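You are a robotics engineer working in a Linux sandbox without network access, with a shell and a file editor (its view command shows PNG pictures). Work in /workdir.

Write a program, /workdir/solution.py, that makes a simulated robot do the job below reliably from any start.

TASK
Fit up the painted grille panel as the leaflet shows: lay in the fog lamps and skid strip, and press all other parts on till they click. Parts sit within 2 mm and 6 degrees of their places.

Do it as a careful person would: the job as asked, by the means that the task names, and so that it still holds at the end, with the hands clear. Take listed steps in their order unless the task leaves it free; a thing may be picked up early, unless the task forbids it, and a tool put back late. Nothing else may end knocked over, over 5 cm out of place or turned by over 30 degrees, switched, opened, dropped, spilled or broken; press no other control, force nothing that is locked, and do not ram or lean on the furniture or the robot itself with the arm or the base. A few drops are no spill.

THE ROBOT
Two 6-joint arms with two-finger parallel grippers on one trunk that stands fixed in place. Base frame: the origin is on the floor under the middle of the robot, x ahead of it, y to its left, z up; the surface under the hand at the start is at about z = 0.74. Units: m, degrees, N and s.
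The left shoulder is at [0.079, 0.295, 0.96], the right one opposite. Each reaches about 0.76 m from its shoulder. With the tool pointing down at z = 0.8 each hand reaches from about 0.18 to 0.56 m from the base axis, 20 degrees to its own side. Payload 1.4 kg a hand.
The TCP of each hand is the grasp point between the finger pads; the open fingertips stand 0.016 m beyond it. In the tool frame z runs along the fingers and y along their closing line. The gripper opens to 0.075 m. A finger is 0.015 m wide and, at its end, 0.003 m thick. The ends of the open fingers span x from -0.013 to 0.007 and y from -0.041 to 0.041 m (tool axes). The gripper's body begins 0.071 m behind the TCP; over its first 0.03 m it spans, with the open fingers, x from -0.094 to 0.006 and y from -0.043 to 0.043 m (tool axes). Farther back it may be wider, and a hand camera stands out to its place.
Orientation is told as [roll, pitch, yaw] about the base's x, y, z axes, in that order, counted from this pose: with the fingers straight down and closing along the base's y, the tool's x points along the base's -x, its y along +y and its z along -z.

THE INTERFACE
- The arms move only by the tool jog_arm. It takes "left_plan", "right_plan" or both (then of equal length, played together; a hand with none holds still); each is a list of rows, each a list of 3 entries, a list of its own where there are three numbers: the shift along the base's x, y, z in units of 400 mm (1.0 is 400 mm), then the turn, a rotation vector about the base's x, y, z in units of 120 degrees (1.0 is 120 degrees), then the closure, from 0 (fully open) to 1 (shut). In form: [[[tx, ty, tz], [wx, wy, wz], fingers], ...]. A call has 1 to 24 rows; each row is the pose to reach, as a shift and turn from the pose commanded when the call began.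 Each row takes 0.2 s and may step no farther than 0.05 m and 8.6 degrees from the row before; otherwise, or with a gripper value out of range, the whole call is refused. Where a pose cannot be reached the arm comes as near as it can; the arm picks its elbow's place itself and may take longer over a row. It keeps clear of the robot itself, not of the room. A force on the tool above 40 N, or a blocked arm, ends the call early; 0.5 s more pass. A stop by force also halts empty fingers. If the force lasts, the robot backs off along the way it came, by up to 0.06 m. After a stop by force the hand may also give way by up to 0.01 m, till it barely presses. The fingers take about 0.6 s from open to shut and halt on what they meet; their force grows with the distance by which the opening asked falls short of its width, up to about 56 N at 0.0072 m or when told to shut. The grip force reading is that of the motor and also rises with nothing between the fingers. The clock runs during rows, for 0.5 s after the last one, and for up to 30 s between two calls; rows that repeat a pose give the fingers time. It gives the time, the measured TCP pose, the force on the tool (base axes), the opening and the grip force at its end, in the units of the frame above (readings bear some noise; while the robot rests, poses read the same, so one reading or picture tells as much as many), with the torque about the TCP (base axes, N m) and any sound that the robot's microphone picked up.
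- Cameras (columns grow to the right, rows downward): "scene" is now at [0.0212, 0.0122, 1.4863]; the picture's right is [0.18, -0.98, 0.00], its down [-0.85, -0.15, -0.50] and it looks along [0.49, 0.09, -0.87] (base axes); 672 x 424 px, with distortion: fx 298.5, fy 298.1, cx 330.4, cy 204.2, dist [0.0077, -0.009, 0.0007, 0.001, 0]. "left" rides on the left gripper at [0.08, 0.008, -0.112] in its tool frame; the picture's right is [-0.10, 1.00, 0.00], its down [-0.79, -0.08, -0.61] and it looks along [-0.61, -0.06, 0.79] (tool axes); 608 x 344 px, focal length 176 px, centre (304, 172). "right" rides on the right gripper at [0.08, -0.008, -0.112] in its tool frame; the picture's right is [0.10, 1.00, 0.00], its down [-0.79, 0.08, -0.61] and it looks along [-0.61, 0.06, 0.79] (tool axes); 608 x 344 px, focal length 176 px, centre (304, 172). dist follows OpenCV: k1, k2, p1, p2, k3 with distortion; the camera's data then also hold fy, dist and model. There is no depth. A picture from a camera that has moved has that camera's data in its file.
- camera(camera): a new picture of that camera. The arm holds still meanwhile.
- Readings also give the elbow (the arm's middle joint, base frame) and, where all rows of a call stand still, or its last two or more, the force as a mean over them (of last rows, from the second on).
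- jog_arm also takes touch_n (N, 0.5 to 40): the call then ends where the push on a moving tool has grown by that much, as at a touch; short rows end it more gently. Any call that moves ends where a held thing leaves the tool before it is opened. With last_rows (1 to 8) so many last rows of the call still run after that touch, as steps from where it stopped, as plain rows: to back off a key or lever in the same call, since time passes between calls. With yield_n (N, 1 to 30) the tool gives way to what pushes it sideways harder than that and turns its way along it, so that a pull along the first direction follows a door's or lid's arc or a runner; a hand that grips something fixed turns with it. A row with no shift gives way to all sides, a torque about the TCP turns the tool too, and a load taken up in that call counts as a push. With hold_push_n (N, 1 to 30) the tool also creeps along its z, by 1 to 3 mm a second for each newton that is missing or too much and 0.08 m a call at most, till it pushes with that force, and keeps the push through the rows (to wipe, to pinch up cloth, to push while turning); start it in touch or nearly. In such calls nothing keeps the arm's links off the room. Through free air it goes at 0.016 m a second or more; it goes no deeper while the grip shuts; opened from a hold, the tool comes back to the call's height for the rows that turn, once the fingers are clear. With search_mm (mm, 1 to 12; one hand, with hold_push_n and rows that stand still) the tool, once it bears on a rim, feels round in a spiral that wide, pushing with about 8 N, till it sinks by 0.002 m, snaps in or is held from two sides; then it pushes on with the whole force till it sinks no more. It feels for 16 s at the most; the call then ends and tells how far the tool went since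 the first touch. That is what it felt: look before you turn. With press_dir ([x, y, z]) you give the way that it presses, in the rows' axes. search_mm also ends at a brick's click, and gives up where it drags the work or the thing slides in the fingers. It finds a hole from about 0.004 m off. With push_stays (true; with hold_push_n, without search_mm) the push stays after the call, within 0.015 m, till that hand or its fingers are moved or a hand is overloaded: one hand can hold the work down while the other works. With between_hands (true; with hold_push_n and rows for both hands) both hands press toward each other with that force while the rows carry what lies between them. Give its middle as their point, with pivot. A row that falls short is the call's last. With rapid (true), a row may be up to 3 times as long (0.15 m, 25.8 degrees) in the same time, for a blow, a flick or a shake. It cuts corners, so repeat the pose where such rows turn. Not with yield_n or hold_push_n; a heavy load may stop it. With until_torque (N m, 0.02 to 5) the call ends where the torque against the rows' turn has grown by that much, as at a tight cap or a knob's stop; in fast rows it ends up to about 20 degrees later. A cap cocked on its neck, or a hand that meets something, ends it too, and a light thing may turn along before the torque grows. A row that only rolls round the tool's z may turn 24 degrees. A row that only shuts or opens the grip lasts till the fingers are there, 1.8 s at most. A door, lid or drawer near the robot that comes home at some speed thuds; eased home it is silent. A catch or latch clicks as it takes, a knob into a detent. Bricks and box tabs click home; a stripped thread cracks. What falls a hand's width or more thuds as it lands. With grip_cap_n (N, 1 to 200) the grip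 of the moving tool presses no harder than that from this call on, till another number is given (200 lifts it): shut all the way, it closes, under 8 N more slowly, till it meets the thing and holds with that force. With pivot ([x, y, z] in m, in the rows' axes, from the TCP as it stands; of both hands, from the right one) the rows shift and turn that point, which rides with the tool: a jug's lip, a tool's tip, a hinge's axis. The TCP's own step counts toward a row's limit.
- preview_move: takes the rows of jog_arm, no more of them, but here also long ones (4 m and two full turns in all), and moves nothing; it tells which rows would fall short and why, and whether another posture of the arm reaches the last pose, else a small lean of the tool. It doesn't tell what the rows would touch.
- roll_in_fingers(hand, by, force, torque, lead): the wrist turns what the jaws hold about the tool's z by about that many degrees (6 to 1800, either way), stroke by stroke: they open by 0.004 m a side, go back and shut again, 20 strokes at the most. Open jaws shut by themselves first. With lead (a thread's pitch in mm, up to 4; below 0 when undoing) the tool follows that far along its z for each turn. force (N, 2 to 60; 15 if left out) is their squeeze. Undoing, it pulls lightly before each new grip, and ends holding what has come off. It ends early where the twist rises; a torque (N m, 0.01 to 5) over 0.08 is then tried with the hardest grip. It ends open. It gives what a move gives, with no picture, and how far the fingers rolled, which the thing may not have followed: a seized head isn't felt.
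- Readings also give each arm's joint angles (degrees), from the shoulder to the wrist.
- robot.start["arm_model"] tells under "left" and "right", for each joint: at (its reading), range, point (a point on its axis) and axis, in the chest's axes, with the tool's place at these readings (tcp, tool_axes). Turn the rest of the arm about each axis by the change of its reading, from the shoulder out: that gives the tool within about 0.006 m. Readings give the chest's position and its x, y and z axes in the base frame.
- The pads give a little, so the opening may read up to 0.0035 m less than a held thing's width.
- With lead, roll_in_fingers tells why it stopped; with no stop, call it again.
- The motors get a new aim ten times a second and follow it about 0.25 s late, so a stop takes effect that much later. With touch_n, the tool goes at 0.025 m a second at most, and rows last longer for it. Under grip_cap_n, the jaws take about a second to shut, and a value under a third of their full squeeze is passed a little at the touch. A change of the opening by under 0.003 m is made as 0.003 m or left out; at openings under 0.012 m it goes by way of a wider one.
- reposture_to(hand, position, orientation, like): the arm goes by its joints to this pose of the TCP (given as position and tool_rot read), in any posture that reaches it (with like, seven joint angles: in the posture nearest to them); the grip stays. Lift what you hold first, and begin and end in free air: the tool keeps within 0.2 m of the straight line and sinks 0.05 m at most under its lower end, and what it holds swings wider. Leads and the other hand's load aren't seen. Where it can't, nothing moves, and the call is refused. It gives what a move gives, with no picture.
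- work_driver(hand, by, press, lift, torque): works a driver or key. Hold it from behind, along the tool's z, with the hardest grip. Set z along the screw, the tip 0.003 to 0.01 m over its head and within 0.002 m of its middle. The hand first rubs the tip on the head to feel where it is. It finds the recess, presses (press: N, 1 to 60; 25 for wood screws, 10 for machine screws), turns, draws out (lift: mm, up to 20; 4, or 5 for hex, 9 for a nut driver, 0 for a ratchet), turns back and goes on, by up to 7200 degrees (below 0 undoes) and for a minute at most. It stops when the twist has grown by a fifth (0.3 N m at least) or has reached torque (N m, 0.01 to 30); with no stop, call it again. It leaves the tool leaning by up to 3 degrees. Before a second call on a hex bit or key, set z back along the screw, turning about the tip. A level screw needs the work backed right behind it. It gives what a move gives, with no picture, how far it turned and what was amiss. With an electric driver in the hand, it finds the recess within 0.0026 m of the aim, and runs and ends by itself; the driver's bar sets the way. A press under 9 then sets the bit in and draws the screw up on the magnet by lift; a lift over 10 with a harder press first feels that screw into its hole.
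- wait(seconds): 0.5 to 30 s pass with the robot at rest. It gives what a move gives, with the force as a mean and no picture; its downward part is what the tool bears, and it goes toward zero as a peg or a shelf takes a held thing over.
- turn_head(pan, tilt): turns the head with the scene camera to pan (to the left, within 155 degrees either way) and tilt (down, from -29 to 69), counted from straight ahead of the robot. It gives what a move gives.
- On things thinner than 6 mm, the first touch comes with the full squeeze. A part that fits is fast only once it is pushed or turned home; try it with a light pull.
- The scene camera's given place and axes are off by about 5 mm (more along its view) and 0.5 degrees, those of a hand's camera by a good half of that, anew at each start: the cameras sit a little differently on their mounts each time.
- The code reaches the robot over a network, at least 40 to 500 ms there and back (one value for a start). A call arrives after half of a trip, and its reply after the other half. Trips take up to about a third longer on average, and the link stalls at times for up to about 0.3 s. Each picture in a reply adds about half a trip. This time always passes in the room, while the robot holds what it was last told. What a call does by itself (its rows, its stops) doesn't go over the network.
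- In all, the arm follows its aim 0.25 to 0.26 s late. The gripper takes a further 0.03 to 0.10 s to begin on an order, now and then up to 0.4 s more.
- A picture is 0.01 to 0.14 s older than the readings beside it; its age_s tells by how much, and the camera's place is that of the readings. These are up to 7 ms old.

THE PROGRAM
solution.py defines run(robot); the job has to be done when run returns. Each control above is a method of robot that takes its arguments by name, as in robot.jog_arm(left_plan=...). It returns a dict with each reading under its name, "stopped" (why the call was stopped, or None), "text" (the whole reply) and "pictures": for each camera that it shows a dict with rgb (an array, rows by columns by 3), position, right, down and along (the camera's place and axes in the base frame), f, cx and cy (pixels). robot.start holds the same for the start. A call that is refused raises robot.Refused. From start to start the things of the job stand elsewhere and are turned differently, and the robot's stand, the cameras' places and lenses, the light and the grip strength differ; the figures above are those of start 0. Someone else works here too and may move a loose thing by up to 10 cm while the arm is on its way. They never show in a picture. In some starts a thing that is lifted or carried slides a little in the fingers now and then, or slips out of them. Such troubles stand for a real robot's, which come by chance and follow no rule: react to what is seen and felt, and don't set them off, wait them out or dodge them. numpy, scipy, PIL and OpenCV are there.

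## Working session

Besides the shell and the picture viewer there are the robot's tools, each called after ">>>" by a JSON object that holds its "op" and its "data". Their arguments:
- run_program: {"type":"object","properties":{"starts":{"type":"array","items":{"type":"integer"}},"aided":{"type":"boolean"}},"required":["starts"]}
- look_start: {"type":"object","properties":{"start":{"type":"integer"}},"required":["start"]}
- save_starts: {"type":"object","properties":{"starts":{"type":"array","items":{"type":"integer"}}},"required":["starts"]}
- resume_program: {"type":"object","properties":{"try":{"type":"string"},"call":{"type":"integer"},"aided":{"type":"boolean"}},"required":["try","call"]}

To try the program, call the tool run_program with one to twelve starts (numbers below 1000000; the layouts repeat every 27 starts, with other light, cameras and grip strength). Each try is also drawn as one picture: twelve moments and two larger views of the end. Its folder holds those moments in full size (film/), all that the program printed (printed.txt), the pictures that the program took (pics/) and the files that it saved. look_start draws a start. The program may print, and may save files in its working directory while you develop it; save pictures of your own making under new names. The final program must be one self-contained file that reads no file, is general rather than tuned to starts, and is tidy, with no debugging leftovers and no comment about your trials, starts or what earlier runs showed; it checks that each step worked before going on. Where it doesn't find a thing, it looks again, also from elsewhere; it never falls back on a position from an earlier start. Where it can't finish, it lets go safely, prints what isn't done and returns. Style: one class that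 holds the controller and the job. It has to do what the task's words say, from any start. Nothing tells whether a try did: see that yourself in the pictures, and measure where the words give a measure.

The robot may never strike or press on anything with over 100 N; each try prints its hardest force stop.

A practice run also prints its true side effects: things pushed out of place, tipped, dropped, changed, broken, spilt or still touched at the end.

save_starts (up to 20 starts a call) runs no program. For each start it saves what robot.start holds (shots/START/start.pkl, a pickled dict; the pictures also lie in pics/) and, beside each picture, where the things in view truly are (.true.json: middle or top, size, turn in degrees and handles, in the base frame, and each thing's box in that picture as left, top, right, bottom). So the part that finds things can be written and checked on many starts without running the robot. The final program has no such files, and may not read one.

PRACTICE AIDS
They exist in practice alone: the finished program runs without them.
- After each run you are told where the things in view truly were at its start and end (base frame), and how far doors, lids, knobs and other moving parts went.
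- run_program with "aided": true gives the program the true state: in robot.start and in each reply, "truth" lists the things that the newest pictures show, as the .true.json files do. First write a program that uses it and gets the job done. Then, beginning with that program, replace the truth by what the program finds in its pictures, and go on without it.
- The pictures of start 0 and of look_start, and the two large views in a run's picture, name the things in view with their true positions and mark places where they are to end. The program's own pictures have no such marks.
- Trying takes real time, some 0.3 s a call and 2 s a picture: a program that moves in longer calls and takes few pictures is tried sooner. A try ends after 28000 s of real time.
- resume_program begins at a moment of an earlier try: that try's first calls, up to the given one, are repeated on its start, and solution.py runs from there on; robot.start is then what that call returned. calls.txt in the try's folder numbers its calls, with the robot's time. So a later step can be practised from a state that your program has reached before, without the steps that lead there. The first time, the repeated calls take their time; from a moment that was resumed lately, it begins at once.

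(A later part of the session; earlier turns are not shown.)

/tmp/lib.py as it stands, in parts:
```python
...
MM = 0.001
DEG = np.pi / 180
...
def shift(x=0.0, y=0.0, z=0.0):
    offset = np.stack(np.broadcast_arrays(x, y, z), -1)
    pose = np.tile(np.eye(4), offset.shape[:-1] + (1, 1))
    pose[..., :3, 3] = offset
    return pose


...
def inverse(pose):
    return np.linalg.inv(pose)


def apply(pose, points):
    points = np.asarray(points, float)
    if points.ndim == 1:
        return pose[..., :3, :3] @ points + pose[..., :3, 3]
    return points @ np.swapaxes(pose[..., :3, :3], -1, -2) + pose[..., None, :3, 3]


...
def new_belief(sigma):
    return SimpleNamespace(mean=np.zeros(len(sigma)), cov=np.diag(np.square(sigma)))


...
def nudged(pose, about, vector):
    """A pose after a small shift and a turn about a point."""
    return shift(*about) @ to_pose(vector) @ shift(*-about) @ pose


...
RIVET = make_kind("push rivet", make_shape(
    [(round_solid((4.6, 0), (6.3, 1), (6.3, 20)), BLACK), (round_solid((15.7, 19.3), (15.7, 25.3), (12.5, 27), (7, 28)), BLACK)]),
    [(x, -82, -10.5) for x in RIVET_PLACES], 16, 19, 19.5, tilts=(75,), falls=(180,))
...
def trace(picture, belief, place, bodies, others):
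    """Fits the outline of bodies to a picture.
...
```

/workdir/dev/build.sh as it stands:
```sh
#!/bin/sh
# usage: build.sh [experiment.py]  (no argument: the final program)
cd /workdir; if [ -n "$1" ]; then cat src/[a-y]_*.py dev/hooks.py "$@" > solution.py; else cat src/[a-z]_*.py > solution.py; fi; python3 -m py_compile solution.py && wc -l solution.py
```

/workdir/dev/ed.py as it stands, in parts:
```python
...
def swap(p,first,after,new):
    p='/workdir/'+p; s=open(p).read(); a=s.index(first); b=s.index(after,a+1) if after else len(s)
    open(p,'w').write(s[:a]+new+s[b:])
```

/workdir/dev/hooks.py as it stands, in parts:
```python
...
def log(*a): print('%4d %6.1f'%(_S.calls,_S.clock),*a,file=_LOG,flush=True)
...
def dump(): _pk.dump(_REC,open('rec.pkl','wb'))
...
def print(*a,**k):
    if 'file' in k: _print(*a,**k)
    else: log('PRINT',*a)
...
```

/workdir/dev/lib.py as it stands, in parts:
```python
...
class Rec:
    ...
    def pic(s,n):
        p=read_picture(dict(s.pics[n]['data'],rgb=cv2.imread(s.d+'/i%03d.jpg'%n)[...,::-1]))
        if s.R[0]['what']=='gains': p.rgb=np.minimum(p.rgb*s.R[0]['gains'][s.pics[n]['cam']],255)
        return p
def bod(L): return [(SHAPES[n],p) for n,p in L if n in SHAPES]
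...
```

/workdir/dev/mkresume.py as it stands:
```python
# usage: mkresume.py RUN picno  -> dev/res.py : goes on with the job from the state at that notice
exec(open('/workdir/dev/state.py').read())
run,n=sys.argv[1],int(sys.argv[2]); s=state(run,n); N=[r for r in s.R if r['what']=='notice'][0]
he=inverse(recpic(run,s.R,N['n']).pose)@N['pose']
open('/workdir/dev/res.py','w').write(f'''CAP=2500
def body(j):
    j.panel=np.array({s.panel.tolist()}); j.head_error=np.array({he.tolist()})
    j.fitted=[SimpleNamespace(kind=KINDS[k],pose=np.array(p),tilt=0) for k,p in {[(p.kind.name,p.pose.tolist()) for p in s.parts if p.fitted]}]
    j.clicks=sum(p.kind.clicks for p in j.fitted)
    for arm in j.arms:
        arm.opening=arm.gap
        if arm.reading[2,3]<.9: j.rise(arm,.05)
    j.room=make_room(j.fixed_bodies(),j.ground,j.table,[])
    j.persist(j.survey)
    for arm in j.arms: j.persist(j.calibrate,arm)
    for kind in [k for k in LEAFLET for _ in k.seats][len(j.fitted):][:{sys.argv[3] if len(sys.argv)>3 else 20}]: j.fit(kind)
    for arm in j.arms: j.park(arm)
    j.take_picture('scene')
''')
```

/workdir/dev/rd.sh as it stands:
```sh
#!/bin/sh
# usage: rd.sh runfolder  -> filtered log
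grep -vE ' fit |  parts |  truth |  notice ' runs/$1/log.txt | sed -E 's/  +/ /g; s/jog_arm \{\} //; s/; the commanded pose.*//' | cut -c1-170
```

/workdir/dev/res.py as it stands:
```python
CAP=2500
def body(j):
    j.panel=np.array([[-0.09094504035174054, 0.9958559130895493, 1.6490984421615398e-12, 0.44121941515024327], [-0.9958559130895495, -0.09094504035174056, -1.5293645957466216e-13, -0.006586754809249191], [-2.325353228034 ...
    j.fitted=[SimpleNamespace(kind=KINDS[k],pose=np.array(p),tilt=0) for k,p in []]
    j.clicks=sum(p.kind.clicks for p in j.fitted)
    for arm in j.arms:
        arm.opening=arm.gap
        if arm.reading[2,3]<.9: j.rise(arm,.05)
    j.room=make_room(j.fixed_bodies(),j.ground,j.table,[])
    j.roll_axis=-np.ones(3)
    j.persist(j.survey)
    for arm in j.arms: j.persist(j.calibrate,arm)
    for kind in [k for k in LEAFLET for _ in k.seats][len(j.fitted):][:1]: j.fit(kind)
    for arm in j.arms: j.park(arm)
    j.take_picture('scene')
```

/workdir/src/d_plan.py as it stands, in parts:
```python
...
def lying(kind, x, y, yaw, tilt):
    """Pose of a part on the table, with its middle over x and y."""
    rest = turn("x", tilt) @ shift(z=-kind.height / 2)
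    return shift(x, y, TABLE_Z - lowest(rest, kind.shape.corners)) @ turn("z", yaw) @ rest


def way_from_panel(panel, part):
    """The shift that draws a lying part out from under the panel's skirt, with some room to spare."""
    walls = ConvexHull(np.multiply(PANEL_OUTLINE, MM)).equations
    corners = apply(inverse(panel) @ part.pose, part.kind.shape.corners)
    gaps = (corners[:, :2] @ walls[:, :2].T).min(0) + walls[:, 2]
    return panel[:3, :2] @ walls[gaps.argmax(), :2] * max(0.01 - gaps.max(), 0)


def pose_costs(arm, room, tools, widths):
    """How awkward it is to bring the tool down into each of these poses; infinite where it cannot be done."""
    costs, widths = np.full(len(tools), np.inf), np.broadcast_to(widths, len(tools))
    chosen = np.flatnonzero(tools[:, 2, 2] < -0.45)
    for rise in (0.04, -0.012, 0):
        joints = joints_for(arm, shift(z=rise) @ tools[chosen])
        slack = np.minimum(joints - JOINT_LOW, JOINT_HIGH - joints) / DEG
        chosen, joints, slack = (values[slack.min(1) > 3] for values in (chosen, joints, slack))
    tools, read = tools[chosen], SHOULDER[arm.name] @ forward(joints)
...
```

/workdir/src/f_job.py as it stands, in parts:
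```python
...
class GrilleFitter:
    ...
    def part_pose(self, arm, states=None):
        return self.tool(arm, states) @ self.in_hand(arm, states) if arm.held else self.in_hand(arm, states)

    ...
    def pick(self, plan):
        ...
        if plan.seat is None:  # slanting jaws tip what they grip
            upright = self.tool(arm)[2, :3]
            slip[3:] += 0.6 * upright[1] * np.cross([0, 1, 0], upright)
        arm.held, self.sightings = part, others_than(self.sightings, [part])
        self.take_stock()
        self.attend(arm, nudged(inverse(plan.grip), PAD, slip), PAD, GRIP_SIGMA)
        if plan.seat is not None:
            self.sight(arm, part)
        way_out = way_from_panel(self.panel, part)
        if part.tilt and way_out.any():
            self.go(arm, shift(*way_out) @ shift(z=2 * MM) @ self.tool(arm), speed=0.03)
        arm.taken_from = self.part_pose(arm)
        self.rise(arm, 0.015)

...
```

```bash
cd /workdir && python3 dev/mkresume.py 062_start3029 233 && dev/build.sh dev/res.py
```

```text
2021 solution.py
```

>>> {"op": "resume_program", "data": {"try": "062_start3029", "call": 987, "aided": true}}

```text
start 3029: the simulator could not run this start; take another
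```

```bash
cd /workdir; ls runs | tail -3; ls runs/063* 2>/dev/null; cat runs/063*/log.txt 2>/dev/null | tail
```

```text
062_start4190
062_start4194
062_start4207
```

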